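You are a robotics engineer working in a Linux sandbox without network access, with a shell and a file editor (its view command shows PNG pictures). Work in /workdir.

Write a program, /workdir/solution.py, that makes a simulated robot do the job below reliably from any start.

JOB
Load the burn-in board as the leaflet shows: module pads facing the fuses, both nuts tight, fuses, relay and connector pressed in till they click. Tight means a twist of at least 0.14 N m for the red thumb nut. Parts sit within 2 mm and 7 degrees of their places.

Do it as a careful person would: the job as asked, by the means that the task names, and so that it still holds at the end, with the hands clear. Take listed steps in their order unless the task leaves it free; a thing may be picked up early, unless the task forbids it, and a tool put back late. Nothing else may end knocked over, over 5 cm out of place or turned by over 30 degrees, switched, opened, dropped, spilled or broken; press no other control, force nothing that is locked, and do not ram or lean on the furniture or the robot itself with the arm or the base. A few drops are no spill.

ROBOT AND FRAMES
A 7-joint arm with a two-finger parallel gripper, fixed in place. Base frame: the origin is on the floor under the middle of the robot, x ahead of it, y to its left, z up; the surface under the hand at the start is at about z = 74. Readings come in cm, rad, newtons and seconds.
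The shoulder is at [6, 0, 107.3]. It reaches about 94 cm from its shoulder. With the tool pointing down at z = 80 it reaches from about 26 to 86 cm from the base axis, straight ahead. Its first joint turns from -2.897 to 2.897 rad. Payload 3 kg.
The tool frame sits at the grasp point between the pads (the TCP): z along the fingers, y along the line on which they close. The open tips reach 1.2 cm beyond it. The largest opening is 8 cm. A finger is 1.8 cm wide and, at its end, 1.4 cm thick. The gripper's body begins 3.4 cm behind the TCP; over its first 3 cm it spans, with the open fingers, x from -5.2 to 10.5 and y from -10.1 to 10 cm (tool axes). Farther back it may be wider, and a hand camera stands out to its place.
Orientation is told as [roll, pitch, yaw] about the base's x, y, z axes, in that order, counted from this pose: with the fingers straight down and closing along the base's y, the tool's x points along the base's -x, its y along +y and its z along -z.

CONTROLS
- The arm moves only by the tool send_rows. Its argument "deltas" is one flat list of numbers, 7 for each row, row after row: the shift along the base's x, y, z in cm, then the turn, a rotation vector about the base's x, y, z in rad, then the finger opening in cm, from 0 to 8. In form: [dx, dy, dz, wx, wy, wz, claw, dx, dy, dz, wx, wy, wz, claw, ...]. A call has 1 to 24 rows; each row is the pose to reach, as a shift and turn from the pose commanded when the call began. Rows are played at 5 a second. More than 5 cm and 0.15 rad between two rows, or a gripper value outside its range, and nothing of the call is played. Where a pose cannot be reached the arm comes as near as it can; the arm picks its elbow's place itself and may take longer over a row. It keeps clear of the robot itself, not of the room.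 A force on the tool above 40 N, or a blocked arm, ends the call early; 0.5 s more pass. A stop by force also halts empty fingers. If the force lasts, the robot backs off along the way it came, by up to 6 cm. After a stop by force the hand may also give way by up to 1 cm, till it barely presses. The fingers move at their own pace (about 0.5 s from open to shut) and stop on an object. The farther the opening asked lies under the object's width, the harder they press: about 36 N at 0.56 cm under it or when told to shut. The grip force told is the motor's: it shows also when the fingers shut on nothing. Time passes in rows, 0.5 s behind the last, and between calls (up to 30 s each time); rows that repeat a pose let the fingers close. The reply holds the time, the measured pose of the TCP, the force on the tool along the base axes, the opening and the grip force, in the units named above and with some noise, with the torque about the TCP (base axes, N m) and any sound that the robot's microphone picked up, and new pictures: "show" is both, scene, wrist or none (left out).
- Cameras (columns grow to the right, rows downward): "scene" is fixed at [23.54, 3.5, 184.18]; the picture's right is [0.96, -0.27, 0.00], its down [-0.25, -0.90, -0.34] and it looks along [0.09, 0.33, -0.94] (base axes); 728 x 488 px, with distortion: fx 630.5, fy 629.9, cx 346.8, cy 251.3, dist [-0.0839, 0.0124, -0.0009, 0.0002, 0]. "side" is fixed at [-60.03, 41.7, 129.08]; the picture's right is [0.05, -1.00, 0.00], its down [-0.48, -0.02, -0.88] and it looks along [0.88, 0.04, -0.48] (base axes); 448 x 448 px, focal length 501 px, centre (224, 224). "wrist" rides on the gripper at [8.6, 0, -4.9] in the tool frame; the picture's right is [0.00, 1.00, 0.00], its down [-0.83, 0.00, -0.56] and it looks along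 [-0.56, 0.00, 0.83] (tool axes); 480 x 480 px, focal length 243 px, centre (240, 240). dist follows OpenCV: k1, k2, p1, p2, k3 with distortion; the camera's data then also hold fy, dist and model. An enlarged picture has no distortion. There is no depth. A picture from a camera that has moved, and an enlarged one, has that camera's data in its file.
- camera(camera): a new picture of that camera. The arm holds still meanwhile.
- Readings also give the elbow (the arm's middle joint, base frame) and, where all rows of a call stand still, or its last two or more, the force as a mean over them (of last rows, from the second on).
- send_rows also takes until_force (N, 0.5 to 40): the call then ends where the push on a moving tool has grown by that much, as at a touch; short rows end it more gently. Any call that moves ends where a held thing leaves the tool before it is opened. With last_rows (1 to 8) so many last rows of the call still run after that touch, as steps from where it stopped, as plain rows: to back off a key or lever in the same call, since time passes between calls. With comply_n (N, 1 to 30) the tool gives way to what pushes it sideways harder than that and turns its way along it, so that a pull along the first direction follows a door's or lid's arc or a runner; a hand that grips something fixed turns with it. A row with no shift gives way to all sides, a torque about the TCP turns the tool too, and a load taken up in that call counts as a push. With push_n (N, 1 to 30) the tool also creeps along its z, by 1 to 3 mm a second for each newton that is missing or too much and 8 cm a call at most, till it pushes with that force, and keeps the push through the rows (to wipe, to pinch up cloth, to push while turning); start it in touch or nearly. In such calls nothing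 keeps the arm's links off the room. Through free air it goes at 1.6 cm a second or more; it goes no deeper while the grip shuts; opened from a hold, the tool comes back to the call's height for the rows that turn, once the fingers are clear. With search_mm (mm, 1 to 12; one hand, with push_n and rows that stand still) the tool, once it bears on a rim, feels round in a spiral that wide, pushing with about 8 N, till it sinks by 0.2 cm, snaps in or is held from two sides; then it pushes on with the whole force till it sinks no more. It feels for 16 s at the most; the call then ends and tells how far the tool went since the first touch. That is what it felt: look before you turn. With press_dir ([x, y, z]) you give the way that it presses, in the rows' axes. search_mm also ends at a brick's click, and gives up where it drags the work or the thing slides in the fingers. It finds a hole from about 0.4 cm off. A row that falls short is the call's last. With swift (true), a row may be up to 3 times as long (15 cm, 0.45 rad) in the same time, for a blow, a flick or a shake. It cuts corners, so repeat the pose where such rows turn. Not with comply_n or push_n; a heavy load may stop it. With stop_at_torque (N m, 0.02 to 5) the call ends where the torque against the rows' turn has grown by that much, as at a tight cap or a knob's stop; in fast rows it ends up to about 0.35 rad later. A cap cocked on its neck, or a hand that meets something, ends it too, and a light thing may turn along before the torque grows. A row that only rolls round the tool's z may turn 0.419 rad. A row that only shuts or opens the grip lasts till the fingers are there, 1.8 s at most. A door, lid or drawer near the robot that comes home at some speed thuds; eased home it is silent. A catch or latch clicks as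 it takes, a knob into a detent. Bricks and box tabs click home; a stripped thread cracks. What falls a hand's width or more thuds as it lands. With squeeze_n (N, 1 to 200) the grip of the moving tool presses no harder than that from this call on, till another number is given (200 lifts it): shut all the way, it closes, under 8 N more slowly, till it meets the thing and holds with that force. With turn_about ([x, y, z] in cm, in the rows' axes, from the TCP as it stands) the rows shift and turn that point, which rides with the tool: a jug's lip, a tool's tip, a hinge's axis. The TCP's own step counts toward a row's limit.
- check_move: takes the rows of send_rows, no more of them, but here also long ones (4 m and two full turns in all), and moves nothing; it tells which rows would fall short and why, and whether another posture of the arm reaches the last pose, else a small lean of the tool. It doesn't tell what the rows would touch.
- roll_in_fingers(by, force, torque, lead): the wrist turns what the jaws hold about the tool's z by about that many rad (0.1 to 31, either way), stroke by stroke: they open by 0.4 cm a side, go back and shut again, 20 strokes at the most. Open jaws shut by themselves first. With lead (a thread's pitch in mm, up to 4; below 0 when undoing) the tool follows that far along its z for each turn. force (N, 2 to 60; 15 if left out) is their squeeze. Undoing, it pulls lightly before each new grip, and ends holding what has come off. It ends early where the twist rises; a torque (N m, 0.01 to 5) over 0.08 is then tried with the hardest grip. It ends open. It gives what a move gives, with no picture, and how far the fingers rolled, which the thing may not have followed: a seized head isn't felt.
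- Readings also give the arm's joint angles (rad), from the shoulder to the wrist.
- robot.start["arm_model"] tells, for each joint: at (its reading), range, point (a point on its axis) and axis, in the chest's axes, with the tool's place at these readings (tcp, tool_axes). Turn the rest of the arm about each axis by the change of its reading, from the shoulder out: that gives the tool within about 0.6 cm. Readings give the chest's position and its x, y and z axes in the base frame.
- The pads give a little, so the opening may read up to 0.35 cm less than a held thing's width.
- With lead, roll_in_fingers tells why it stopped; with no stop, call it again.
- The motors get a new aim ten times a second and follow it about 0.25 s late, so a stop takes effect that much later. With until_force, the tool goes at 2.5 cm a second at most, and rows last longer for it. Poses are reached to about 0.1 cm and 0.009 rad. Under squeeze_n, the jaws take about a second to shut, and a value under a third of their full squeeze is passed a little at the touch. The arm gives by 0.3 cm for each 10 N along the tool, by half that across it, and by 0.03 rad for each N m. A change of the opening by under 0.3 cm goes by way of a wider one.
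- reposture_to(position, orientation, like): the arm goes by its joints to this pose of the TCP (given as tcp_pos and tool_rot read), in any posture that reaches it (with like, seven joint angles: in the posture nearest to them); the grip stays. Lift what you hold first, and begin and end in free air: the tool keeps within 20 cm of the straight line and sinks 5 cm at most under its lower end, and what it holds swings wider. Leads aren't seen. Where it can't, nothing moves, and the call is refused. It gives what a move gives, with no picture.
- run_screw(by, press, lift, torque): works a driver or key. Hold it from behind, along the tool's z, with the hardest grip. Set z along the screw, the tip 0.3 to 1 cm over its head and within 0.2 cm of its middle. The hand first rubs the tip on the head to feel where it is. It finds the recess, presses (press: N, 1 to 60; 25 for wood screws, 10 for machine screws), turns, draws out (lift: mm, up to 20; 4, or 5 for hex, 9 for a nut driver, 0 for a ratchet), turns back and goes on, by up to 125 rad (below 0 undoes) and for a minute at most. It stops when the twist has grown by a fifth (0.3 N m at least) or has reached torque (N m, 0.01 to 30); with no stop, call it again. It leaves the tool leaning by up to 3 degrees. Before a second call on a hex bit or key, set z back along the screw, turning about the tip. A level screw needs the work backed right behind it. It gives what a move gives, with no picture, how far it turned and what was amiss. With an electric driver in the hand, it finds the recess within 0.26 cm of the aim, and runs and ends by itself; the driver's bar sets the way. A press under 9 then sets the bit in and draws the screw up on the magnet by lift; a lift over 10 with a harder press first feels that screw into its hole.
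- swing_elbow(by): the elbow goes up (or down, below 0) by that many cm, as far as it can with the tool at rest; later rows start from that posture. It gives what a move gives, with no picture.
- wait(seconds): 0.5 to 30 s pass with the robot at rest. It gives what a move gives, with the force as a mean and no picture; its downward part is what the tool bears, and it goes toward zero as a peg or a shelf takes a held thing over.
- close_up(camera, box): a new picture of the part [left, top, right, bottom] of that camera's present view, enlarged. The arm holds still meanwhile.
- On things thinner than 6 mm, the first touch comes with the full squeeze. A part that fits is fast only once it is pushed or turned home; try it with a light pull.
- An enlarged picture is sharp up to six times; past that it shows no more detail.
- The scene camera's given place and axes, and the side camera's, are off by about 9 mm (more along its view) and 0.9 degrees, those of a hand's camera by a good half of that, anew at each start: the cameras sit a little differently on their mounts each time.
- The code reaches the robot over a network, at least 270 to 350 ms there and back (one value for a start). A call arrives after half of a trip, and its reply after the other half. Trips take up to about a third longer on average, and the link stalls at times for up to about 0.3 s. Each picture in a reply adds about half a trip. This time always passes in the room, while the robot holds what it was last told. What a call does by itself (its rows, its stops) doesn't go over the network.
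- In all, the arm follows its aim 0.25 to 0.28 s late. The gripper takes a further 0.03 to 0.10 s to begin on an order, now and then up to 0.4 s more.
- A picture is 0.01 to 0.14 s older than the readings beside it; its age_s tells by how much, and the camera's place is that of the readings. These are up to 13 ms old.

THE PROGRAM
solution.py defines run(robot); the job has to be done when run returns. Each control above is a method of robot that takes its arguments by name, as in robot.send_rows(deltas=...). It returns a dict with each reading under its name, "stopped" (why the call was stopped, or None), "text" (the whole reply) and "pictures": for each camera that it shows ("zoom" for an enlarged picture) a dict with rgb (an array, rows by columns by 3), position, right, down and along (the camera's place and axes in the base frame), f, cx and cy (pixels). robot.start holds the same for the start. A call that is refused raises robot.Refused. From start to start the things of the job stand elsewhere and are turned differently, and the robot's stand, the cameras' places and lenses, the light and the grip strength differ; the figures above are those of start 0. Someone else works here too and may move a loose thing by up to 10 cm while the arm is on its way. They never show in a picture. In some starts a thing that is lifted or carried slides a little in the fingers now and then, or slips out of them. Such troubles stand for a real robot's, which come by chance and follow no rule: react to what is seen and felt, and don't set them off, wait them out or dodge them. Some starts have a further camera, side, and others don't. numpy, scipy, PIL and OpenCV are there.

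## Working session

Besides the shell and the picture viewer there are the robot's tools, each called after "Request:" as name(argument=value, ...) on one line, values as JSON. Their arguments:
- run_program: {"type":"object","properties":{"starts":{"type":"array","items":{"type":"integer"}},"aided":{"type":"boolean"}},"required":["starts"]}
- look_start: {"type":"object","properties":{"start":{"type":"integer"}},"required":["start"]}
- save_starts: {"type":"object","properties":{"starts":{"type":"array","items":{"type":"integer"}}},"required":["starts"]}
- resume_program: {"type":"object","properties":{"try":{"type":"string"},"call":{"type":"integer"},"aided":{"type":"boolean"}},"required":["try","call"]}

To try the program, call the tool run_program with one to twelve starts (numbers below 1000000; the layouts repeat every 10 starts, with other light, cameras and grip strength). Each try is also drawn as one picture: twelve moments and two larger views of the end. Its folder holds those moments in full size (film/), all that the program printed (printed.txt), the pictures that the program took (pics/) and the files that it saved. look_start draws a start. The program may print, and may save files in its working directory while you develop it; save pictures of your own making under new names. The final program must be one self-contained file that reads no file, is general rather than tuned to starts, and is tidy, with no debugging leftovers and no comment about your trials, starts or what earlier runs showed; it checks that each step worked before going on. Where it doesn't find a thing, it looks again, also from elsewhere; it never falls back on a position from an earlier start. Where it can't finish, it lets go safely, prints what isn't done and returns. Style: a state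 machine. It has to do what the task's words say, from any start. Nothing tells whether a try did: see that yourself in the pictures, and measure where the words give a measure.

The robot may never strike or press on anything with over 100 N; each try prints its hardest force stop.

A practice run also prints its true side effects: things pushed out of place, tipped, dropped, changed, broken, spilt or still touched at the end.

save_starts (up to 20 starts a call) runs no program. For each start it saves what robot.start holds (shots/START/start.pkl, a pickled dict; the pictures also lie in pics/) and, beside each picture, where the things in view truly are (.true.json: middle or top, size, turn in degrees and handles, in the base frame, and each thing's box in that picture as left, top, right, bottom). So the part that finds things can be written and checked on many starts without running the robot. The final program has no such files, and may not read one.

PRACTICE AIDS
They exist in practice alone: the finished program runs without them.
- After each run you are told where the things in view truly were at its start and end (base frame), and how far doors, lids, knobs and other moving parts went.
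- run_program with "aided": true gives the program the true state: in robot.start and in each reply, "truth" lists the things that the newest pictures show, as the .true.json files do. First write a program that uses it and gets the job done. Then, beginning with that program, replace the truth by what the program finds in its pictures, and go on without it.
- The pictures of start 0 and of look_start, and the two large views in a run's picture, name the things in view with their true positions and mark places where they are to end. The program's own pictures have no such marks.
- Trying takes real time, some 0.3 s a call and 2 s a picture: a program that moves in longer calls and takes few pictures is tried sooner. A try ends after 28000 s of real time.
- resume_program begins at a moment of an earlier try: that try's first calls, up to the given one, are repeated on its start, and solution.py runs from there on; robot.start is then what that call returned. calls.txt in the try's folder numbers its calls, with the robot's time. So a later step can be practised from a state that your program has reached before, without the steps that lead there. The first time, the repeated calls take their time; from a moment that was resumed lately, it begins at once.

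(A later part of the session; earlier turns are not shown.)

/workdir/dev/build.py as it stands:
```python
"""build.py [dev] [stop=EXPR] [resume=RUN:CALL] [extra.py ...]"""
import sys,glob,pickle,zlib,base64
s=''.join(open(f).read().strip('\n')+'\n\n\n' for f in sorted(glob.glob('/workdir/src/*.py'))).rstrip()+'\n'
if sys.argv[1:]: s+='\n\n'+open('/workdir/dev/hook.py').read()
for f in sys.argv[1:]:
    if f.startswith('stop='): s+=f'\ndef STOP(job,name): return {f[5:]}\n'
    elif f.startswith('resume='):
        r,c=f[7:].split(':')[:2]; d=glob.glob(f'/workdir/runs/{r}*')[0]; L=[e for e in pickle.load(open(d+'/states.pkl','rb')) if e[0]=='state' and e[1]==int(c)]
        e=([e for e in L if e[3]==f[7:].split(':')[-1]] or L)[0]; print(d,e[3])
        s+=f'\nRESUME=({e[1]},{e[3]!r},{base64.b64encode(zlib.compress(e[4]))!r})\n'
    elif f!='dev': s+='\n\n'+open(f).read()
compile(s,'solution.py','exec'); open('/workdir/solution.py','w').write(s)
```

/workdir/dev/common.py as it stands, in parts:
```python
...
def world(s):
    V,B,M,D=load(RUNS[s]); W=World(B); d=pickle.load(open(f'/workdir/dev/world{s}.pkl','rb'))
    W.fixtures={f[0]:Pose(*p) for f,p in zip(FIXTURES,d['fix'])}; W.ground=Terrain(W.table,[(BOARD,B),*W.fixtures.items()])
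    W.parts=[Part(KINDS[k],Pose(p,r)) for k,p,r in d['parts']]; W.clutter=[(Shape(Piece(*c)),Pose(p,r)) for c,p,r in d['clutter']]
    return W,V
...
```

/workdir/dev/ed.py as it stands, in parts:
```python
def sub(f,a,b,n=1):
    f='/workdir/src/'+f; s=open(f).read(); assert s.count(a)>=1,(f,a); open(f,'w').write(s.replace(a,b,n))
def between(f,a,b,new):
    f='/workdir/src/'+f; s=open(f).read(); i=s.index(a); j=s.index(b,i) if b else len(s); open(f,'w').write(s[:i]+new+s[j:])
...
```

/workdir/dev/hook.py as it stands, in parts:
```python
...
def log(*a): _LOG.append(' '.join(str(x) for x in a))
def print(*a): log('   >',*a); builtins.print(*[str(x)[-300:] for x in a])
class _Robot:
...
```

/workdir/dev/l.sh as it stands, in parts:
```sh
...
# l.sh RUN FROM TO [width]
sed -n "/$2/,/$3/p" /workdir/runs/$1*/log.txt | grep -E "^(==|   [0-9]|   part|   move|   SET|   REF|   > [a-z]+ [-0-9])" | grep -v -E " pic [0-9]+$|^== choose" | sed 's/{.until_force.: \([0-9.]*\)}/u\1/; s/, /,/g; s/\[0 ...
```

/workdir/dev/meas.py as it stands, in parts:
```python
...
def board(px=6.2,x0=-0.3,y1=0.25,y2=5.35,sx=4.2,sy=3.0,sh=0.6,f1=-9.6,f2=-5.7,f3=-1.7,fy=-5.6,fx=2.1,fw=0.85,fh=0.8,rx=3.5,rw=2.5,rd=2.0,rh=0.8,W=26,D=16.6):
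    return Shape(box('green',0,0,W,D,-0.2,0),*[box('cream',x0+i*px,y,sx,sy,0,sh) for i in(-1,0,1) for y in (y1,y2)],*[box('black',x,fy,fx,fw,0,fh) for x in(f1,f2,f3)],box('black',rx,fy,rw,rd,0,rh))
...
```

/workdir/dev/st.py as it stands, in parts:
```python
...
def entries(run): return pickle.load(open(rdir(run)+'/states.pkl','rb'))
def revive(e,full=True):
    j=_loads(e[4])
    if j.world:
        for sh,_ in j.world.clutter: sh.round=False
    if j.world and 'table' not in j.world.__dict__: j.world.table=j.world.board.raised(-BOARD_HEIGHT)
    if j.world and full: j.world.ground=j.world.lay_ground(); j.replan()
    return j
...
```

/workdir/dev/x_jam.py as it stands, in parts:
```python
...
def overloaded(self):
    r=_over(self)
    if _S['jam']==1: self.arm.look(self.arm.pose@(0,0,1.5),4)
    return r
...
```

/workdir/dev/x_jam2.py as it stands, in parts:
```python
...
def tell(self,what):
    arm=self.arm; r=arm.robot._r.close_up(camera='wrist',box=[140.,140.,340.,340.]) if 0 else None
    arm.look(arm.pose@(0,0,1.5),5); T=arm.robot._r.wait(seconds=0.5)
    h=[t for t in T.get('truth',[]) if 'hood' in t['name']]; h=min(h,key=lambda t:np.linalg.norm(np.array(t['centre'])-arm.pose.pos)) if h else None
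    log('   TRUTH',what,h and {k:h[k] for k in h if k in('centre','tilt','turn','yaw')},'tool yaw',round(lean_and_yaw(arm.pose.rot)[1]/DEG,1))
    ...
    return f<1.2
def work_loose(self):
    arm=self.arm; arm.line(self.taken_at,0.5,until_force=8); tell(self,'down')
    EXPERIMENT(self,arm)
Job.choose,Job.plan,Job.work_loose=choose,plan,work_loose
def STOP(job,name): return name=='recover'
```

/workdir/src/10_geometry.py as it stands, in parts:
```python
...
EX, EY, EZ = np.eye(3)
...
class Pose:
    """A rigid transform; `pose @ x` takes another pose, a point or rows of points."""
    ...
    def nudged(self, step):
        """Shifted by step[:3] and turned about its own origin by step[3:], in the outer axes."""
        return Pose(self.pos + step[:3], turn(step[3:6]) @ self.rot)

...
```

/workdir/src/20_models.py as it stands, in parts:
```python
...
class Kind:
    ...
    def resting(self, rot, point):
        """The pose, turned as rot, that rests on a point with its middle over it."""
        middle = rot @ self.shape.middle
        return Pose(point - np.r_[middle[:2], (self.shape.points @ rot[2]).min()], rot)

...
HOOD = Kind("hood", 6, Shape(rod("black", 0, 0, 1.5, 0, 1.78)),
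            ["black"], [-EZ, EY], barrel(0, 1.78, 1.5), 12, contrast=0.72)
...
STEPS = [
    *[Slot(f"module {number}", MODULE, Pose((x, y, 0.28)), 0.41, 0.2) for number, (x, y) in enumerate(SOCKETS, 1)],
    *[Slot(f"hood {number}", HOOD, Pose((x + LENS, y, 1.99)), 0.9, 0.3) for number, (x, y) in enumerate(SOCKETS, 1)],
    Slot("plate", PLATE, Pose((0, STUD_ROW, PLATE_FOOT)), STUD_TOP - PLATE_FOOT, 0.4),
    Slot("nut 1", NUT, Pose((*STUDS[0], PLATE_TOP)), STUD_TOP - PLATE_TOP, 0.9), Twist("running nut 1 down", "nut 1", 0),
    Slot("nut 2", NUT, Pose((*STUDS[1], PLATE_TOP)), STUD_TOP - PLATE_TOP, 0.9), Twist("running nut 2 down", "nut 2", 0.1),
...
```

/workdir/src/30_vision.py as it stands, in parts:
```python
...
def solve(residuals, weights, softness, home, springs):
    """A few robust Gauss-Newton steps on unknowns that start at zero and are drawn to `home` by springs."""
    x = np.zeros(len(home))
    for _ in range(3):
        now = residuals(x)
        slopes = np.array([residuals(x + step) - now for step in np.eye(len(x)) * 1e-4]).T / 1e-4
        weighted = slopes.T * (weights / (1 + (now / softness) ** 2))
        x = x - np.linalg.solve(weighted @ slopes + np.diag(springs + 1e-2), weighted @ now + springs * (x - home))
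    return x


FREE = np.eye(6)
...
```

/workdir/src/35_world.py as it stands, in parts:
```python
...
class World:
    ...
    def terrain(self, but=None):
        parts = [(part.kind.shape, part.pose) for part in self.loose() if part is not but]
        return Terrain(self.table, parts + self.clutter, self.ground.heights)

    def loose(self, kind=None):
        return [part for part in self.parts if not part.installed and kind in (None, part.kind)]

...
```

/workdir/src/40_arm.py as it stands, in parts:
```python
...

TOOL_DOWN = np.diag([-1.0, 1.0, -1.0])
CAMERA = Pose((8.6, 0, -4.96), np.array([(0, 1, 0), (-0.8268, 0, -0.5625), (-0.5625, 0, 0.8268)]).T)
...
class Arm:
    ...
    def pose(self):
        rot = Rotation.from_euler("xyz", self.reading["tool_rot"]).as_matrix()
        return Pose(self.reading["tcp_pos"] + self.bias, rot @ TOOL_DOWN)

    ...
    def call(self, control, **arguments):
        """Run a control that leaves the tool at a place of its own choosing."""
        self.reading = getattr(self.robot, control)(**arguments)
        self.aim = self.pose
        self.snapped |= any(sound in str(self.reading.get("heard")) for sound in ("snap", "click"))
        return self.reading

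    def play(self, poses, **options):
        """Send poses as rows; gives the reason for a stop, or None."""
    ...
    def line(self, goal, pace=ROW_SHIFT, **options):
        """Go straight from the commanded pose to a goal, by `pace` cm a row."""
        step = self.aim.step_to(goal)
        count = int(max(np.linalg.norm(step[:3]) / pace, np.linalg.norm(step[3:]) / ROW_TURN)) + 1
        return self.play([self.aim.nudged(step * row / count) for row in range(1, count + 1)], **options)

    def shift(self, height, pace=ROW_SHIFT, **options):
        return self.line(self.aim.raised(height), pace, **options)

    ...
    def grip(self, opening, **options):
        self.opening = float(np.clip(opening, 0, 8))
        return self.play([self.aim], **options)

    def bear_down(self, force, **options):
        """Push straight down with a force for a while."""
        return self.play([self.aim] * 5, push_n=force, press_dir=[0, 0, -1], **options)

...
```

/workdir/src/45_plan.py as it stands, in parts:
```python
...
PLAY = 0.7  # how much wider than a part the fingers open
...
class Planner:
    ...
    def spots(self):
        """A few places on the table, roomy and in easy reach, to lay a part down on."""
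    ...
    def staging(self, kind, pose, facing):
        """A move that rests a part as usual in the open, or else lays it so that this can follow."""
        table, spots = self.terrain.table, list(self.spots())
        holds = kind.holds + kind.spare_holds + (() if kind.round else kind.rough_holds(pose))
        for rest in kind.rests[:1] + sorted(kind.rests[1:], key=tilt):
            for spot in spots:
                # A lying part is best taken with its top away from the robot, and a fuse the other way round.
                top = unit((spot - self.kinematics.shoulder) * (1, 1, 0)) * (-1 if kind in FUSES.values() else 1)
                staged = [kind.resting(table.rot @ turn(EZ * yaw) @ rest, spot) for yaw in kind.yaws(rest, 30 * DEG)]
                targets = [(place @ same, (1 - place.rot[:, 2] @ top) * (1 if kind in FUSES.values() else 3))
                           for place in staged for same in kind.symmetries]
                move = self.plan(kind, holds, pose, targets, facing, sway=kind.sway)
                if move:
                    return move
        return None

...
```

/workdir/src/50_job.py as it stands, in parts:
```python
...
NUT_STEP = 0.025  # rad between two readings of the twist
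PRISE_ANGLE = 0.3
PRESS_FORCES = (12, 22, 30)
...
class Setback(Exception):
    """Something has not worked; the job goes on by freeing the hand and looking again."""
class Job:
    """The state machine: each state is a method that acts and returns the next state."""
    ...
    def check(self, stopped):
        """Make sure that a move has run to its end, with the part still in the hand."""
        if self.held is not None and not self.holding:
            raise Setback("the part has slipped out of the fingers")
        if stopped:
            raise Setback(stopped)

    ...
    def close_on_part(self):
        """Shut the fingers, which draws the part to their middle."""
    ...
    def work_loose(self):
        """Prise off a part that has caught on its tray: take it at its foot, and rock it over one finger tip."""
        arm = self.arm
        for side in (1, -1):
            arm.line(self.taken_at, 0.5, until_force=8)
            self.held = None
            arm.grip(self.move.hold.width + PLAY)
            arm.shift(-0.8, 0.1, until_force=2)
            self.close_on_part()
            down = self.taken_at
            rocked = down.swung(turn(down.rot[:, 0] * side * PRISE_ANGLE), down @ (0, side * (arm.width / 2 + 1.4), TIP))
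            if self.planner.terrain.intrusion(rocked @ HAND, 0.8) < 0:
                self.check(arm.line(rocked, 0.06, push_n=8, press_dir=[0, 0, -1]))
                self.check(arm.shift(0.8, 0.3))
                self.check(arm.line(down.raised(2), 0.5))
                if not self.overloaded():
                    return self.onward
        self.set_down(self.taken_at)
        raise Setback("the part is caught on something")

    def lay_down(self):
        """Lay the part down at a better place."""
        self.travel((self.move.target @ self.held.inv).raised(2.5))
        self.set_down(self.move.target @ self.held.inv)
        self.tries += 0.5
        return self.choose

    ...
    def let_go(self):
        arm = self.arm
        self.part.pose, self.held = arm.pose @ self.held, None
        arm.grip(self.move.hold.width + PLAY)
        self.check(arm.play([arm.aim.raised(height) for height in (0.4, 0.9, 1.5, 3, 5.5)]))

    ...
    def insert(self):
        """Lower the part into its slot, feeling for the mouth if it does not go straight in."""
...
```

```bash
cd /workdir && cat > dev/x_e1.py <<'EOF'
_old_get=_Robot.__getattr__
def _get(s,name):
    f=_old_get(s,name)
    def g(**k):
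        r=f(**k)
        if _S.get('state')=='work_loose' and 'tcp_pos' in r:
            h=[t for t in r.get('truth',[]) if 'hood' in t['name']]
            if h:
                h=min(h,key=lambda t:np.linalg.norm(np.array(t['centre'])-r['tcp_pos'])); _LOG[-1]+=f" H {h['centre']} y{h.get('yaw')} t{h.get('tilt')}"
        return r
    return g
_Robot.__getattr__=_get
def EXPERIMENT(self,arm):
    def twist(force):
        for s in (1,1,-1,-1,-1,-1,1,1):
            o=dict(push_n=force,press_dir=[0,0,-1]) if force else {}
            arm.play([arm.aim.nudged(FREE[5]*s*a) for a in (.11,.22,.33)],**o)
    for n in range(4):
        log('   round',n)
        twist(5)
        arm.shift(0.7,0.3); arm.call('wait',seconds=0.5)
        if np.linalg.norm(arm.force)<1.2: return tell(self,'FREE')
        if n%2: twist(0)
        arm.shift(-1,0.3,until_force=6)
        arm.bear_down(15); arm.bear_down(1)
        arm.shift(0.7,0.3); arm.call('wait',seconds=0.5)
        if np.linalg.norm(arm.force)<1.2: return tell(self,'FREE')
        arm.shift(-1,0.3,until_force=5); tell(self,'stuck')
        arm.grip(2.2); arm.line(Pose(np.r_[arm.pose.pos[:2],self.taken_at.pos[2]],self.taken_at.rot),0.3,until_force=5); arm.grip(0)
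EOF
python3 dev/build.py dev/x_jam2.py dev/x_e1.py
```

```text
(no output)
```

Request:
run_program(starts=[48], aided=true)

```text
start 48: the program ran to its end; ended at 103 s after 65 calls; force stops 0; side effects: bi hood0 is still touched; picture: runs/028_start48/film.png
truly, at the start (base frame, cm): camera module middle [30.8, 72.3, 75.3], turned -130.0 degrees; lens hood middle [26.5, 61.2, 75.5], turned -153.0 degrees; camera module middle [13.8, 44.6, 75.8], turned -177.0 degrees; lens hood middle [30.1, 21.2, 74.9], turned -5.0 degrees; camera module middle [54.1, 38.1, 75.3], turned -46.0 degrees; lens hood middle [14.0, 33.2, 74.9], turned 34.0 degrees; camera module middle [8.2, 64.4, 75.3], turned 50.0 degrees; lens hood middle [14.9, 37.7, 74.9], turned 149.0 degrees; camera module middle [20.3, 71.1, 75.3], turned 28.0 degrees; lens hood middle [17.8, 35.9, 74.9], turned 65.0 degrees; camera module middle [21.7, 30.1, 75.3], turned -109.0 degrees; lens hood middle [7.2, 43.7, 74.9], turned -38.0 degrees; hold-down plate middle [71.5, 21.5, 76.0], turned 56.0 degrees; red thumb nut middle [54.4, 19.8, 75.2], turned -13.0 degrees; red thumb nut middle [43.5, 6.5, 74.7], turned -33.0 degrees; purple blade fuse middle [33.6, 17.2, 74.3], turned 73.0 degrees
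truly, at the end (base frame, cm): camera module middle [30.8, 72.3, 75.3], turned -130.0 degrees; lens hood middle [26.6, 61.2, 76.3], turned -153.0 degrees; camera module middle [14.0, 44.7, 75.8], turned -177.0 degrees; lens hood middle [30.1, 21.2, 74.9], turned -5.0 degrees; camera module middle [54.1, 38.1, 75.3], turned -46.0 degrees; lens hood middle [14.0, 33.2, 74.9], turned 34.0 degrees; camera module middle [8.2, 64.4, 75.3], turned 50.0 degrees; lens hood middle [14.9, 37.7, 74.9], turned 149.0 degrees; camera module middle [20.3, 71.1, 75.3], turned 28.0 degrees; lens hood middle [17.8, 35.9, 74.9], turned 65.0 degrees; camera module middle [21.7, 30.1, 75.3], turned -109.0 degrees; lens hood middle [7.2, 43.7, 74.9], turned -38.0 degrees; hold-down plate middle [71.5, 21.5, 76.0], turned 56.0 degrees; red thumb nut middle [54.4, 19.8, 75.2], turned -13.0 degrees; red thumb nut middle [43.5, 6.5, 74.7], turned -33.0 degrees; purple blade fuse middle [33.6, 17.2, 74.3], turned 73.0 degrees
real 135 sim 101.5 calls 63 pics 25 done 0
```

```bash
cd /workdir; sed -n '/== work_loose/,$p' runs/028*/log.txt | grep -v " pic " | sed "s/{'push_n': \([0-9]*\), 'press_dir': \[0, 0, -1\]}/P\1/; s/\[0.0, 0.0, 0.0\]//; s/, /,/g; s/stopped in row//" | cut -c1-170 | head -120
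```

```text
== work_loose @45 hood 1 w90
   46 t77 r4 [-0.01,0.03,-1.88] {'until_force': 8} -> [-26.54,9.2,1.0] F [-0.3,0.6,-1.8] w 1.41 T [0.01,0.03,0.0]   H [26.6,61.3,75.5] y-153.0 t1
   TRUTH down {'centre': [26.6,61.3,75.5],'yaw': -153.0,'tilt': 1} tool yaw 75.0
   round 0
   48 t81 r3  yaw 0.3 P5 -> [-26.58,9.23,0.92] F [1.3,0.6,3.9] w 1.41 T [0.01,0.14,0.0]   H [26.7,61.3,75.5] y-153.0 t5
   49 t82 r3  yaw 0.3 P5 -> [-26.64,9.18,0.92] F [-0.6,-0.6,4.2] w 1.46 T [0.04,0.09,-0.1]   H [26.6,61.3,75.5] y-153.0 t3
   50 t84 r3  yaw -0.3 P5 -> [-26.68,9.28,0.93] F [-2.1,1.8,5.3] w 1.38 T [0.0,0.06,0.15]   H [26.6,61.3,75.5] y-153.0 t1
   51 t85 r3  yaw -0.3 P5 -> [-26.52,9.23,0.98] F [1.4,0.1,4.3] w 1.42 T [0.01,0.09,0.07]   H [26.6,61.3,75.5] y-153.0 t3
   52 t87 r3  yaw -0.3 P5 -> [-26.47,9.28,0.86] F [0.7,3.5,2.4] w 1.43 T [0.02,0.09,0.04]   H [26.7,61.3,75.5] y-153.0 t5
   53 t88 r3  yaw -0.3 P5 -> [-26.52,9.25,0.7] F [0.8,3.4,3.4] w 1.44 T [-0.09,-0.02,-0.07]   H [26.6,61.4,75.5] y-153.0 t5
   54 t89 r3  yaw 0.3 P5 -> [-26.56,9.23,0.58] F [-0.3,1.8,6.6] w 1.46 T [-0.06,0.15,0.08]   H [26.6,61.4,75.5] y-153.0 t5
   55 t91 r3  yaw 0.3 P5 -> [-26.58,9.18,0.58] F [-0.4,1.4,6.0] w 1.47 T [0.01,0.16,-0.16]   H [26.6,61.4,75.5] y-153.0 t5
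   56 t92 r3 [0.0,0.0,0.7]  -> [-26.55,9.07,0.85] F [-0.6,-0.2,-1.8] w 1.48 T [0.07,0.13,-0.15]   H [26.5,61.3,75.8] y-153.0 t5
   57 t94 wait {'seconds': 0.5} -> [-26.54,9.13,0.9] F [-0.6,0.4,-2.5] w 1.49 T [0.02,0.1,-0.06]   H [26.6,61.3,75.7] y-153.0 t5
   58 t95 r4 [0.0,0.0,-1.0] {'until_force': 6} -> [-26.56,9.16,0.86] F [-0.4,0.5,-0.1] w 1.49 T [0.0,0.04,0.05]  3: TOUCH  H [26.6,61.3,75.5] y-153.0 t5
   59 t97 r5  P15 -> [-26.68,9.29,0.62] F [1.0,-5.3,12.7] w 1.52 T [-0.09,-0.45,-0.13]   H [26.6,61.3,75.6] y-153.0 t10
   60 t99 r5  P1 -> [-26.59,9.21,0.67] F [-2.5,0.6,2.9] w 1.45 T [-0.02,-0.16,0.01]   H [26.6,61.3,75.6] y-154.0 t8
   61 t100 r3 [0.0,0.0,0.7]  -> [-26.46,9.15,1.29] F [0.4,0.5,-0.6] w 1.42 T [-0.01,-0.05,0.01]   H [26.7,61.2,76.3] y-153.0 t6
   62 t102 wait {'seconds': 0.5} -> [-26.47,9.14,1.28] F [-0.1,-0.0,0.1] w 1.42 T [-0.02,0.01,0.03]   H [26.6,61.2,76.3] y-153.0 t6
   TRUTH FREE {'centre': [26.6,61.2,76.3],'yaw': -153.0,'tilt': 6} tool yaw 75.1
   > real 135 sim 101.5 calls 63 pics 25 done 0
```

```bash
cd /workdir/dev && cat ed.py && cat > /tmp/e.py <<'EOF'
from ed import *
between(J,'    def work_loose(self):','    def lay_down(self):','''    def work_loose(self):
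        """Free a part that has caught on its tray: wiggle it, push it down, and lift it off to lay it in the open."""
        arm, part = self.arm, self.part
        wiggle = WIGGLE if part.kind.round else WIGGLE / 10
        arm.line(self.taken_at, 0.5, until_force=8)
        for force in (15, 20, 25):
            for way in (1, 1, -1, -1, -1, -1, 1, 1):
                arm.line(arm.aim.nudged(FREE[5] * way * wiggle), push_n=5, press_dir=-EZ)
            for push in (force, force, None):
                self.check(arm.shift(0.7, 0.3))
                if not self.overloaded():
                    self.check(arm.shift(2.0, 0.7))
                    self.move = self.move._replace(target=part.kind.resting(part.pose.rot, self.planner.spots()[0]))
                    return self.lay_down
                arm.shift(-1, 0.3, until_force=6)
                if push:
                    arm.bear_down(push)
                    arm.bear_down(1)
            self.held = None
            arm.grip(self.move.hold.width + PLAY)
            arm.line(self.taken_at, 0.3, until_force=5)
            self.close_on_part()
        self.let_go()
        raise Setback("the part is caught on something")

''')
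sub(J,'PRISE_ANGLE = 0.3','WIGGLE = 0.33  # rad')
sub(J,'press_dir=-EZ)','press_dir=DOWNWARD)')
sub(A,'press_dir=[0, 0, -1]','press_dir=DOWNWARD')
sub(A,'TOOL_DOWN = np.diag([-1.0, 1.0, -1.0])','TOOL_DOWN, DOWNWARD = np.diag([-1.0, 1.0, -1.0]), [0, 0, -1]')
sub(P,'''        for _ in range(3):
            best = np.unravel_index(merit.argmax(), merit.shape)
            if merit[best] > -np.inf:
                yield points[best]
            merit[np.linalg.norm(flat - flat[best], axis=-1) < 12] = -np.inf
''','''        spots = []
        while len(spots) < 3 and merit.max() > -np.inf:
            best = np.unravel_index(merit.argmax(), merit.shape)
            spots.append(points[best])
            merit[np.linalg.norm(flat - flat[best], axis=-1) < 12] = -np.inf
        return spots
''')
sub(P,'table, spots = self.terrain.table, list(self.spots())','table, spots = self.terrain.table, self.spots()')
EOF
PYTHONPATH=. python3 /tmp/e.py; cd ..; cat > dev/x_jam3.py <<'EOF'
_old_get=_Robot.__getattr__
def _get(s,name):
    f=_old_get(s,name)
    def g(**k):
        r=f(**k)
        if _S.get('state') in('work_loose','lay_down') and 'tcp_pos' in r:
            h=[t for t in r.get('truth',[]) if 'hood' in t['name']]
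            if h:
                h=min(h,key=lambda t:np.linalg.norm(np.array(t['centre'])-r['tcp_pos'])); _LOG[-1]+=f" H {h['centre']} y{h.get('yaw')} t{h.get('tilt')}"
        return r
    return g
_Robot.__getattr__=_get
def choose(self):
    if _S.get('jam'): return None
    _S['jam']=1; self.slot=STEPS[6]; self.move=None
    self.part=min(self.world.loose(HOOD),key=lambda p:np.linalg.norm(p.middle-(26.5,61.2,75.5))); return self.inspect
Job.choose=choose
Job.target=lambda self:self.world.board@self.slot.pose
def STOP(job,name): return name=='recover'
EOF
python3 dev/build.py dev/x_jam3.py
```

```text
def sub(f,a,b,n=1):
    f='/workdir/src/'+f; s=open(f).read(); assert s.count(a)>=1,(f,a); open(f,'w').write(s.replace(a,b,n))
def between(f,a,b,new):
    f='/workdir/src/'+f; s=open(f).read(); i=s.index(a); j=s.index(b,i) if b else len(s); open(f,'w').write(s[:i]+new+s[j:])
G,M,V,W,A,P,J='10_geometry.py 20_models.py 30_vision.py 35_world.py 40_arm.py 45_plan.py 50_job.py'.split()
```

Request:
run_program(starts=[58,68], aided=true)

```text
start 58: the program ran to its end; ended at 127 s after 70 calls; force stops 0; side effects: none; picture: runs/029_start58/film.png
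truly, at the start (base frame, cm): camera module middle [30.8, 72.3, 75.3], turned -130.0 degrees; lens hood middle [26.5, 61.2, 75.5], turned -153.0 degrees; camera module middle [13.8, 44.6, 75.8], turned -177.0 degrees; lens hood middle [30.1, 21.2, 74.9], turned -5.0 degrees; camera module middle [54.1, 38.1, 75.3], turned -46.0 degrees; lens hood middle [14.0, 33.2, 74.9], turned 34.0 degrees; camera module middle [8.2, 64.4, 75.3], turned 50.0 degrees; lens hood middle [14.9, 37.7, 74.9], turned 149.0 degrees; camera module middle [20.3, 71.1, 75.3], turned 28.0 degrees; lens hood middle [17.8, 35.9, 74.9], turned 65.0 degrees; camera module middle [21.7, 30.1, 75.3], turned -109.0 degrees; lens hood middle [7.2, 43.7, 74.9], turned -38.0 degrees; hold-down plate middle [71.5, 21.6, 76.0], turned 56.0 degrees; red thumb nut middle [54.4, 19.8, 75.2], turned -13.0 degrees; red thumb nut middle [43.5, 6.5, 74.7], turned -33.0 degrees; purple blade fuse middle [33.6, 17.2, 74.3], turned 73.0 degrees
truly, at the end (base frame, cm): camera module middle [30.8, 72.3, 75.3], turned -130.0 degrees; lens hood middle [-1.6, 52.1, 74.9], turned -154.0 degrees; camera module middle [13.6, 44.2, 75.8], turned -177.0 degrees; lens hood middle [30.1, 21.2, 74.9], turned -5.0 degrees; camera module middle [54.1, 38.1, 75.3], turned -46.0 degrees; lens hood middle [14.0, 33.2, 74.9], turned 34.0 degrees; camera module middle [8.2, 64.4, 75.3], turned 50.0 degrees; lens hood middle [14.9, 37.7, 74.9], turned 149.0 degrees; camera module middle [20.3, 71.1, 75.3], turned 28.0 degrees; lens hood middle [17.8, 35.9, 74.9], turned 65.0 degrees; camera module middle [21.7, 30.1, 75.3], turned -109.0 degrees; lens hood middle [7.2, 43.7, 74.9], turned -38.0 degrees; hold-down plate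 middle [71.5, 21.6, 76.0], turned 56.0 degrees; red thumb nut middle [54.4, 19.8, 75.2], turned -13.0 degrees; red thumb nut middle [43.5, 6.5, 74.7], turned -33.0 degrees; purple blade fuse middle [33.6, 17.2, 74.3], turned 73.0 degrees
real 190 sim 126.9 calls 70 pics 23 done 0

start 68: the program ran to its end; ended at 82 s after 35 calls; force stops 0; side effects: none; picture: runs/029_start68/film.png
truly, at the start (base frame, cm): camera module middle [30.8, 72.3, 75.3], turned -130.0 degrees; lens hood middle [26.5, 61.2, 75.5], turned -153.0 degrees; camera module middle [13.8, 44.6, 75.8], turned -177.0 degrees; lens hood middle [30.1, 21.2, 74.9], turned -5.0 degrees; camera module middle [54.1, 38.1, 75.3], turned -46.0 degrees; lens hood middle [14.0, 33.2, 74.9], turned 34.0 degrees; camera module middle [8.2, 64.4, 75.3], turned 50.0 degrees; lens hood middle [14.9, 37.7, 74.9], turned 149.0 degrees; camera module middle [20.3, 71.1, 75.3], turned 28.0 degrees; lens hood middle [17.8, 35.9, 74.9], turned 65.0 degrees; camera module middle [21.7, 30.1, 75.3], turned -109.0 degrees; lens hood middle [7.2, 43.7, 74.9], turned -38.0 degrees; hold-down plate middle [71.5, 21.6, 76.0], turned 56.0 degrees; red thumb nut middle [54.4, 19.8, 75.2], turned -13.0 degrees; red thumb nut middle [43.5, 6.5, 74.7], turned -33.0 degrees; purple blade fuse middle [33.6, 17.2, 74.3], turned 73.0 degrees
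truly, at the end (base frame, cm): camera module middle [30.8, 72.3, 75.3], turned -130.0 degrees; lens hood middle [26.5, 61.2, 75.5], turned -153.0 degrees; camera module middle [13.8, 44.6, 75.8], turned -177.0 degrees; lens hood middle [30.1, 21.2, 74.9], turned -5.0 degrees; camera module middle [54.1, 38.1, 75.3], turned -46.0 degrees; lens hood middle [14.0, 33.2, 74.9], turned 34.0 degrees; camera module middle [8.2, 64.4, 75.3], turned 50.0 degrees; lens hood middle [14.9, 37.7, 74.9], turned 149.0 degrees; camera module middle [20.3, 71.1, 75.3], turned 28.0 degrees; lens hood middle [17.8, 35.9, 74.9], turned 65.0 degrees; camera module middle [21.7, 30.1, 75.3], turned -109.0 degrees; lens hood middle [7.2, 43.7, 74.9], turned -38.0 degrees; hold-down plate middle [71.5, 21.6, 76.0], turned 56.0 degrees; red thumb nut middle [54.4, 19.8, 75.2], turned -13.0 degrees; red thumb nut middle [43.5, 6.5, 74.7], turned -33.0 degrees; purple blade fuse middle [33.6, 17.2, 74.3], turned 73.0 degrees
hood 1: the arm fell short
real 116 sim 81.8 calls 35 pics 21 done 0
```

```bash
cd /workdir; for d in runs/029*; do echo $d; sed -n '/== work_loose/,$p' $d/log.txt | grep -v " pic " | sed "s/{'push_n': \([0-9]*\), 'press_dir': \[0, 0, -1\]}/P\1/; s/\[0.0, 0.0, 0.0\]//; s/, /,/g; s/stopped in row//; s/{'until_force': \([0-9]*\)}/u\1/" | cut -c1-160 | head -90; done
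```

```text
runs/029_start58
== work_loose @44 hood 1 w115
   45 t85 r4 [0.06,0.07,-1.88] u8 -> [-26.4,9.04,0.96] F [0.8,1.9,-2.7] w 1.44 T [0.09,0.06,-0.02]   H [26.6,61.1,75.5] y-153.0 t1
   46 t87 r3  yaw 0.3 P5 -> [-26.46,9.1,0.91] F [0.4,0.6,5.5] w 1.41 T [-0.01,0.09,0.0]   H [26.6,61.1,75.5] y-153.0 t2
   47 t88 r3  yaw 0.3 P5 -> [-26.53,9.04,0.82] F [-0.7,-1.1,4.2] w 1.44 T [-0.05,0.03,-0.13]   H [26.6,61.1,75.5] y-153.0 t1
   48 t90 r3  yaw -0.3 P5 -> [-26.49,9.01,0.77] F [0.3,0.4,5.8] w 1.42 T [-0.05,-0.03,0.13]   H [26.6,61.1,75.5] y-153.0 t1
   49 t91 r3  yaw -0.3 P5 -> [-26.46,8.99,0.74] F [0.6,0.1,4.3] w 1.42 T [0.0,0.07,0.04]   H [26.6,61.1,75.5] y-153.0 t1
   50 t92 r3  yaw -0.3 P5 -> [-26.41,9.12,0.72] F [0.9,1.6,3.4] w 1.42 T [0.0,0.1,0.19]   H [26.6,61.1,75.5] y-153.0 t5
   51 t94 r3  yaw -0.3 P5 -> [-26.38,9.07,0.72] F [-0.3,1.7,1.0] w 1.45 T [0.02,0.0,0.05]   H [26.6,61.1,75.5] y-153.0 t5
   52 t95 r3  yaw 0.3 P5 -> [-26.4,9.11,0.72] F [-1.1,0.5,4.9] w 1.45 T [-0.02,0.04,0.18]   H [26.6,61.0,75.5] y-153.0 t5
   53 t97 r3  yaw 0.3 P5 -> [-26.42,9.06,0.69] F [0.6,0.7,4.4] w 1.45 T [0.02,0.1,-0.13]   H [26.6,61.0,75.5] y-153.0 t5
   54 t98 r3 [0.0,0.0,0.7]  -> [-26.44,8.95,1.15] F [-0.2,-0.8,-2.4] w 1.44 T [-0.02,0.12,0.01]   H [26.5,60.9,76.0] y-153.0 t4
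   55 t99 wait {'seconds': 0.5} -> [-26.44,8.98,1.18] F [0.1,-1.6,-2.6] w 1.44 T [-0.03,0.13,-0.02]   H [26.5,61.0,76.0] y-153.0 t4
   56 t101 r4 [0.0,0.0,-1.0] u6 -> [-26.45,9.02,0.73] F [-0.4,-0.6,0.5] w 1.41 T [-0.03,0.16,-0.04]  4: TOUCH  H [26.5,61.0,75.5] y-153.0 t5
   57 t103 r5  P15 -> [-26.54,9.2,0.41] F [0.6,-1.6,11.4] w 1.44 T [-0.03,0.08,0.05]   H [26.6,61.0,75.5] y-153.0 t5
   58 t105 r5  P1 -> [-26.51,9.14,0.42] F [-0.7,3.3,2.0] w 1.43 T [0.03,0.09,-0.03]   H [26.5,60.9,75.5] y-153.0 t5
   59 t106 r3 [0.0,0.0,0.7]  -> [-26.42,9.04,0.78] F [0.2,0.9,-2.6] w 1.48 T [0.04,-0.04,0.08]   H [26.5,60.8,75.8] y-153.0 t5
   60 t107 wait {'seconds': 0.5} -> [-26.41,9.05,0.77] F [-0.5,0.8,-2.6] w 1.51 T [0.06,0.11,-0.14]   H [26.5,60.8,75.7] y-153.0 t5
   61 t109 r4 [0.0,0.0,-1.0] u6 -> [-26.4,9.07,0.66] F [0.2,-1.3,0.7] w 1.47 T [0.04,0.07,-0.01]  3: TOUCH  H [26.5,60.8,75.5] y-153.0 t5
   62 t110 r5  P15 -> [-26.46,9.16,0.39] F [1.8,-3.0,12.1] w 1.47 T [-0.01,-0.27,-0.04]   H [26.6,60.9,75.5] y-153.0 t6
   63 t112 r5  P1 -> [-26.49,9.07,0.4] F [-2.3,1.1,3.2] w 1.46 T [0.02,-0.24,0.04]   H [26.5,60.9,75.6] y-154.0 t8
   64 t114 r3 [0.0,0.0,0.7]  -> [-26.36,9.11,1.06] F [-0.3,-0.4,0.3] w 1.44 T [-0.02,0.0,0.03]   H [26.6,60.8,76.3] y-154.0 t6
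   65 t115 r3 [0.0,0.0,2.0]  -> [-26.41,9.0,3.03] F [1.0,-0.7,-0.8] w 1.44 T [0.01,0.03,-0.02]   H [26.5,60.8,78.3] y-154.0 t6
== lay_down @65 hood 1 w172
   66 t118 r8 [-13.53,-26.13,-0.17]  -> [-39.92,-17.16,2.69] F [0.1,-1.5,-0.8] w 1.44   H [-1.6,51.9,77.9] y-154.0 t6
   67 t119 r4 [-0.09,0.09,-1.76] u3 -> [-40.07,-17.05,1.13] F [-0.3,-0.0,-0.3] w 1.44   H [-1.6,52.1,76.3] y-154.0 t6
   68 t124 r16 [0.0,0.0,-1.5] u2 -> [-40.07,-17.01,-0.27] F [-0.4,-0.1,-0.2] w 1.44  16: TOUCH  H [-1.6,52.1,75.0] y-154.0 t6
   69 t125 r1   -> [-40.07,-17.01,-0.27] F [-0.1,0.0,0.0] w 2.21   H [-1.6,52.1,74.9] y-154.0 t0
   70 t127 r5 [0.0,0.0,5.5]  -> [-40.12,-17.03,5.18] F [-0.2,-1.1,-1.4] w 2.21   H [-1.6,52.1,74.9] y-154.0 t0
   part [-40.07,-17.03,-1.23] tilt 0.3 share 0.72 0.03 0.018 board 0.9 [0.02 0.05]
== choose @70 hood 1 w190
   > real 190 sim 126.9 calls 70 pics 23 done 0
runs/029_start68
```

```bash
cd /workdir && tail -22 runs/029_start68/log.txt | cut -c1-220; tail -8 runs/029_start68/calls.txt | cut -c1-400; sed -n '/== inspect/,/== pick/p' runs/029_start58/log.txt | cut -c1-200
```

```text
   23 pic 12
   24 pic 13
   25 pic 14
   26 pic 15
   27 pic 16
   28 t45 r14 [56.04, -0.01, 0.0]  -> [27.98, 0.24, 37.98] F [0.4, -0.5, -0.1] w 8.0  
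   29 pic 17
   30 pic 18
   31 pic 19
   32 pic 20
   33 pic 21
   missing [] mount [-0.6469 -0.0752  0.0021  0.0014  0.0089  0.0029] board [38.96 36.12 75.44] -45.02 bias [ 0.023 -0.034  0.008]
   cpu 33.6
== choose @33  w101
== inspect @33 hood 1 w101
   34 t81 r16 [-57.59, 15.07, -27.41] yaw 0.5  -> [-4.43, 8.94, 22.48] F [-0.1, -0.1, 0.1] w 8.0  {'out of reach, approached as far as the arm can': 'row 9 (row 9: joint 1 at its end (1 is at the shoulder); short by 2.4 
   35 t82 r8 [-25.17, 6.27, -11.85] yaw 0.2  -> [-4.48, 8.93, 22.5] F [0.6, -0.5, 0.6] w 8.0  {'out of reach, approached as far as the arm can': 'row 1 (row 1: joint 1 at its end (1 is at the shoulder); short by 4.0 cm a
   SETBACK the arm fell short
   part [-26.48, 8.95, -0.03] tilt 0.0 share 0 
   > hood 1: the arm fell short
== recover @35 hood 1 w116
   > real 116 sim 81.8 calls 35 pics 21 done 0
28 45.0 s send_rows
29 45.4 s camera
30 46.0 s close_up
31 46.5 s close_up
32 47.0 s close_up
33 47.6 s close_up
34 80.7 s send_rows
35 81.8 s send_rows
== inspect @33 hood 1 w87
   34 t70 r16 [-57.71, 15.16, -27.38] yaw 0.5  -> [-29.79, 15.23, 10.56] F [0.1, 0.8, 0.6] w 8.0  
   35 pic 22
   36 t72 r3 [3.17, -6.25, -4.98]  -> [-26.57, 8.99, 5.62] F [-0.2, -0.1, -0.1] w 8.0  
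   37 pic 23
   part [-26.53, 8.97, -0.03] tilt 0.0 share 0.72 0.03 0.018
   move carry cost 0.0 lean [0, 0] area 0.52 tool [-26.53, 8.97, 0.98] [-6.25, 5.4, 3.89]
== pick @37 hood 1 w104
```

```bash
cd /workdir && cat dev/st.py; sed -n 1,22p runs/029_start68/log.txt | cut -c1-200; cat > /tmp/q.py <<'EOF'
import sys; sys.path.insert(0,'/workdir/dev')
from st import *
import glob
for run in sys.argv[1:]:
    print(run); last=None
    for e in entries(run):
        j=revive(e) if 0 else None
EOF
grep -h "joint [0-9] at\|out of reach" runs/0[12]*/log.txt | cut -c1-260 | head
```

```text
from common import *
import json
from PIL import Image
exec(open('/workdir/dev/hook.py').read(),globals())
def rdir(run): return glob.glob(f'/workdir/runs/{run}*')[0]
def entries(run): return pickle.load(open(rdir(run)+'/states.pkl','rb'))
def revive(e,full=True):
    j=_loads(e[4])
    if j.world:
        for sh,_ in j.world.clutter: sh.round=False
    if j.world and 'table' not in j.world.__dict__: j.world.table=j.world.board.raised(-BOARD_HEIGHT)
    if j.world and full: j.world.ground=j.world.lay_ground(); j.replan()
    return j
def state(run,call,name=None): return revive([e for e in entries(run) if e[0]=='state' and e[1]==call and name in(None,e[3])][0])
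def pics(run,names=None,full=False):
    """(entry, job, view) for each picture"""
    F=[f for f in sorted(glob.glob(rdir(run)+'/pics/*.json')) if '/000_' not in f and 'true' not in f]; E=[e for e in entries(run) if e[0]=='pic']
    for e,f in zip(E,F[len(F)-len(E):]):
        if names and e[3] not in names: continue
        j=revive(e,full); d=json.load(open(f)); d['rgb']=np.array(Image.open(f[:-5]+'.png').convert('RGB'))
        v=View(d,j.arm.mount,j.arm.gain); v.tool=v.told@CAMERA.inv; v.blockers=[(fingers(j.arm.width),v.tool)]; yield e,j,v
== find_board @0  w0
   1 pic 1
   2 t4 r9 [27.94, 4.24, 7.36] yaw 0.8  -> [-0.25, -5.49, 36.57] F [-0.1, 0.1, 0.7] w 8.0  
   3 pic 2
== calibrate @3  w8
   4 t7 r6 [-3.08, 9.93, -15.2]  -> [-0.14, 4.79, 21.17] F [0.6, 0.5, -0.7] w 8.0  
   5 pic 3
   6 t12 r15 [-5.48, -6.29, -2.2] yaw -1.4  -> [-5.38, -1.67, 19.02] F [-0.4, -0.1, 0.0] w 8.0  
   7 pic 4
   8 t16 r12 [-10.52, -3.82, 4.01] yaw 1.4  -> [-15.9, -5.49, 23.06] F [0.3, -0.8, 0.1] w 8.0  
   9 pic 5
   10 t18 r5 [13.59, 4.03, -1.4]  -> [-2.12, -1.44, 21.63] F [0.1, 0.2, -0.2] w 8.0  
   11 pic 6
   12 t20 r5 [2.3, 1.01, -9.6]  -> [-0.06, -0.35, 11.97] F [1.1, 0.3, 0.6] w 8.0  
   13 pic 7
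   14 t23 r5 [2.4, -1.02, 9.63]  -> [2.32, -1.38, 21.61] F [0.1, 0.6, -0.3] w 8.0  
   15 pic 8
   16 t25 r5 [13.64, -4.0, 1.4]  -> [16.11, -5.42, 22.9] F [0.3, 0.0, -0.1] w 8.0  
   17 pic 9
   18 t29 r11 [-10.51, 3.87, -3.96] yaw 1.4  -> [5.55, -1.51, 19.16] F [-0.4, 0.1, 0.4] w 8.0  
   19 pic 10
== survey @19  w42
   593 t1196 r5 [0.0, 0.0, 5.5]  -> [-10.12, -14.35, 0.72] F [0.4, 0.3, 0.3] w 2.58  {'out of reach, approached as far as the arm can': 'row 1 (row 1: joint 5 at its end (1 is at the shoulder); short by 0.4 cm and 0.0 rad)'}
   34 t81 r16 [-57.59, 15.07, -27.41] yaw 0.5  -> [-4.43, 8.94, 22.48] F [-0.1, -0.1, 0.1] w 8.0  {'out of reach, approached as far as the arm can': 'row 9 (row 9: joint 1 at its end (1 is at the shoulder); short by 2.4 cm and 0.017 rad)'}
   35 t82 r8 [-25.17, 6.27, -11.85] yaw 0.2  -> [-4.48, 8.93, 22.5] F [0.6, -0.5, 0.6] w 8.0  {'out of reach, approached as far as the arm can': 'row 1 (row 1: joint 1 at its end (1 is at the shoulder); short by 4.0 cm and 0.035 rad)'}
```

```bash
cd /workdir/dev && cat > t47.py <<'EOF'
from st import *
import sys
def J_(run):
    out=[]
    for e in entries(run):
        j=revive(e,False); out.append((e[1],e[3],j.arm.joints,j.arm.pose.pos,j))
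    return out
if sys.argv[1]=='all':
  for d in sorted(glob.glob('/workdir/runs/0[12]*')):
    r=d.split('/')[-1]
    try: L=J_(r)
    except Exception as x: continue
    Q=np.array([l[2] for l in L]); print(r,len(L),'min',Q.min(0).round(1),'max',Q.max(0).round(1))
else:
  for r in sys.argv[1:]:
    last=None
    for n,s,q,p,j in J_(r):
        if last is None or np.abs(q-last).max()>.1: print(n,s,q.round(2),p.round(0))
        last=q
    print(j.arm.kinematics.limits)
EOF
python3 t47.py 029_start68 029_start58; python3 t47.py all
```

```text
0 find_board [ 1.38 -0.17  0.    2.34  0.    0.98  1.39] [ 15.  47. 104.]
3 find_board [ 1.24 -0.26 -0.42  2.17 -0.1   1.42  0.08] [ 37.  31. 112.]
5 calibrate [ 1.2   0.45 -0.43  1.73  0.16  1.56 -0.08] [42. 40. 97.]
7 calibrate [ 1.43 -0.01 -0.48  2.44 -0.01  0.71  1.57] [34. 39. 94.]
9 calibrate [ 1.63 -0.12 -0.44  2.44 -0.07  0.81  0.45] [24. 44. 98.]
11 calibrate [ 1.52 -0.05 -0.77  2.42  0.62  0.88 -0.46] [36. 37. 97.]
13 calibrate [ 1.66  0.24 -0.79  2.44  0.34  0.56 -0.19] [39. 36. 87.]
15 calibrate [ 1.99 -0.04 -1.05  2.38 -0.65  0.97  0.58] [39. 34. 97.]
17 calibrate [ 1.82 -0.57 -1.31  2.45 -0.68  0.98  0.19] [46. 21. 98.]
19 calibrate [ 2.28 -0.75 -1.52  2.39 -0.92  1.04 -0.82] [42. 31. 95.]
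21 survey [ 1.98 -0.52 -0.98  2.18 -0.37  1.48  0.4 ] [ 35.  32. 112.]
23 survey [ 2.17  0.33 -1.03  1.61  0.37  1.6   0.32] [ 19.  56. 113.]
29 survey [ 2.37 -0.37 -1.84  1.69 -0.41  1.61 -0.19] [ 59.  17. 113.]
35 recover [ 2.86 -1.11 -1.58  1.88 -1.06  1.5   0.51] [42. 46. 98.]
[[-2.862  2.862]
 [-1.728  1.728]
 [-2.862  2.862]
 [ 0.105  3.037]
 [-2.862  2.862]
 [-0.576  3.124]
 [-3.648  2.077]]
0 find_board [ 1.13 -0.2   0.38  2.32  0.09  1.01  1.46] [  8.  48. 106.]
3 find_board [ 0.99 -0.34 -0.14  2.28 -0.03  1.4   0.09] [ 33.  30. 112.]
5 calibrate [ 0.94  0.42 -0.14  1.72  0.07  1.55 -0.  ] [42. 40. 96.]
7 calibrate [ 1.11 -0.   -0.16  2.44 -0.01  0.72  1.57] [34. 39. 94.]
9 calibrate [ 1.22 -0.11 -0.04  2.43 -0.01  0.81  0.41] [24. 44. 98.]
11 calibrate [ 1.19 -0.03 -0.44  2.39  0.64  0.91 -0.48] [37. 37. 97.]
13 calibrate [ 1.26  0.18 -0.41  2.45  0.13  0.54 -0.04] [39. 36. 87.]
15 calibrate [ 1.39 -0.02 -0.46  2.38 -0.63  0.96  0.56] [40. 34. 97.]
17 calibrate [ 1.35 -0.24 -0.87  2.48 -0.25  0.84 -0.12] [46. 21. 99.]
19 calibrate [ 1.67 -0.05 -0.95  2.46 -0.06  0.72 -1.42] [42. 31. 94.]
21 survey [ 1.52 -0.33 -0.61  2.19 -0.16  1.42  0.21] [ 35.  32. 112.]
23 survey [ 1.7   0.22 -0.45  1.6   0.2   1.57  0.44] [ 19.  56. 114.]
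29 survey [ 1.19  0.19 -0.93  1.71  0.03  1.53 -0.53] [ 59.  16. 113.]
35 inspect [ 1.56  0.8  -0.4   1.48  0.36  0.93 -0.19] [29. 68. 86.]
37 inspect [ 1.62  0.7  -0.4   1.82  0.4   0.7  -0.24] [27. 61. 81.]
65 lay_down [ 1.49  0.73 -0.26  1.82  0.28  0.64 -0.24] [27. 61. 79.]
70 choose [ 1.96  0.43 -0.22  2.28  0.22  0.44  0.25] [-1. 52. 81.]
[[-2.862  2.862]
 [-1.728  1.728]
 [-2.862  2.862]
 [ 0.105  3.037]
 [-2.862  2.862]
 [-0.576  3.124]
 [-3.648  2.077]]
016_start27 202 min [-0.3 -0.3 -1.2  0.5 -0.5  0.1 -3.4] max [1.5 1.4 0.1 2.9 0.9 1.6 1.9]
017_start27 57 min [-0.1 -0.3 -0.8  2.1 -0.2  0.3 -1.9] max [ 0.8  0.4 -0.   2.6  0.6  1.4  0.7]
018_start28 174 min [ 1.1 -0.5 -2.   1.  -0.7  0.1 -2.6] max [2.4 1.3 0.2 2.9 1.  1.6 1.7]
019_start38 289 min [ 0.3 -0.5 -0.6  1.  -0.6 -0.5 -1.8] max [1.8 1.2 0.3 2.9 0.7 1.6 1.9]
020_start26 415 min [-2.3 -1.3 -0.8  0.5 -2.9 -0.4 -3. ] max [1.4 1.4 2.8 2.9 0.8 1.7 1.9]
021_start20 101 min [ 0.4 -0.3 -0.5  0.7 -0.6  0.3 -3.2] max [1.7 1.4 0.7 2.6 0.7 1.6 1.8]
022_start30 79 min [ 0.8 -0.4 -0.8  1.3 -0.5  0.3 -1.3] max [1.8 0.7 0.2 2.6 0.7 1.6 1.7]
023_start36 385 min [-1.6 -0.5 -0.5  0.7 -1.1  0.1 -3.3] max [1.2 1.3 2.2 2.9 0.8 1.6 1.9]
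024_start40 305 min [-0.6 -0.3 -0.5  0.7 -0.8  0.1 -3.2] max [2.2 1.4 0.8 2.9 0.7 1.6 1.8]
025_start48 32 min [ 1.1 -0.4 -1.4  1.5 -0.6  0.5 -1.2] max [2.2 0.8 0.  2.5 0.6 1.6 1.6]
026_start48 37 min [ 1.1 -0.4 -1.4  1.5 -0.6  0.5 -1.2] max [2.2 0.8 0.  2.5 0.6 1.6 1.6]
027_start48 46 min [ 1.1 -0.4 -1.5  1.4 -0.6  0.1 -1.3] max [2.2 1.  0.  2.5 0.9 1.6 1.6]
028_start48 32 min [ 1.1 -0.4 -1.4  1.5 -0.6  0.5 -1.2] max [2.1 0.8 0.  2.5 0.6 1.6 1.6]
029_start58 32 min [ 0.9 -0.3 -1.   1.5 -0.6  0.4 -1.4] max [2.  0.8 0.4 2.5 0.6 1.6 1.6]
029_start68 27 min [ 1.2 -1.1 -1.8  1.6 -1.1  0.6 -0.8] max [2.9 0.5 0.  2.4 0.6 1.6 1.6]
```

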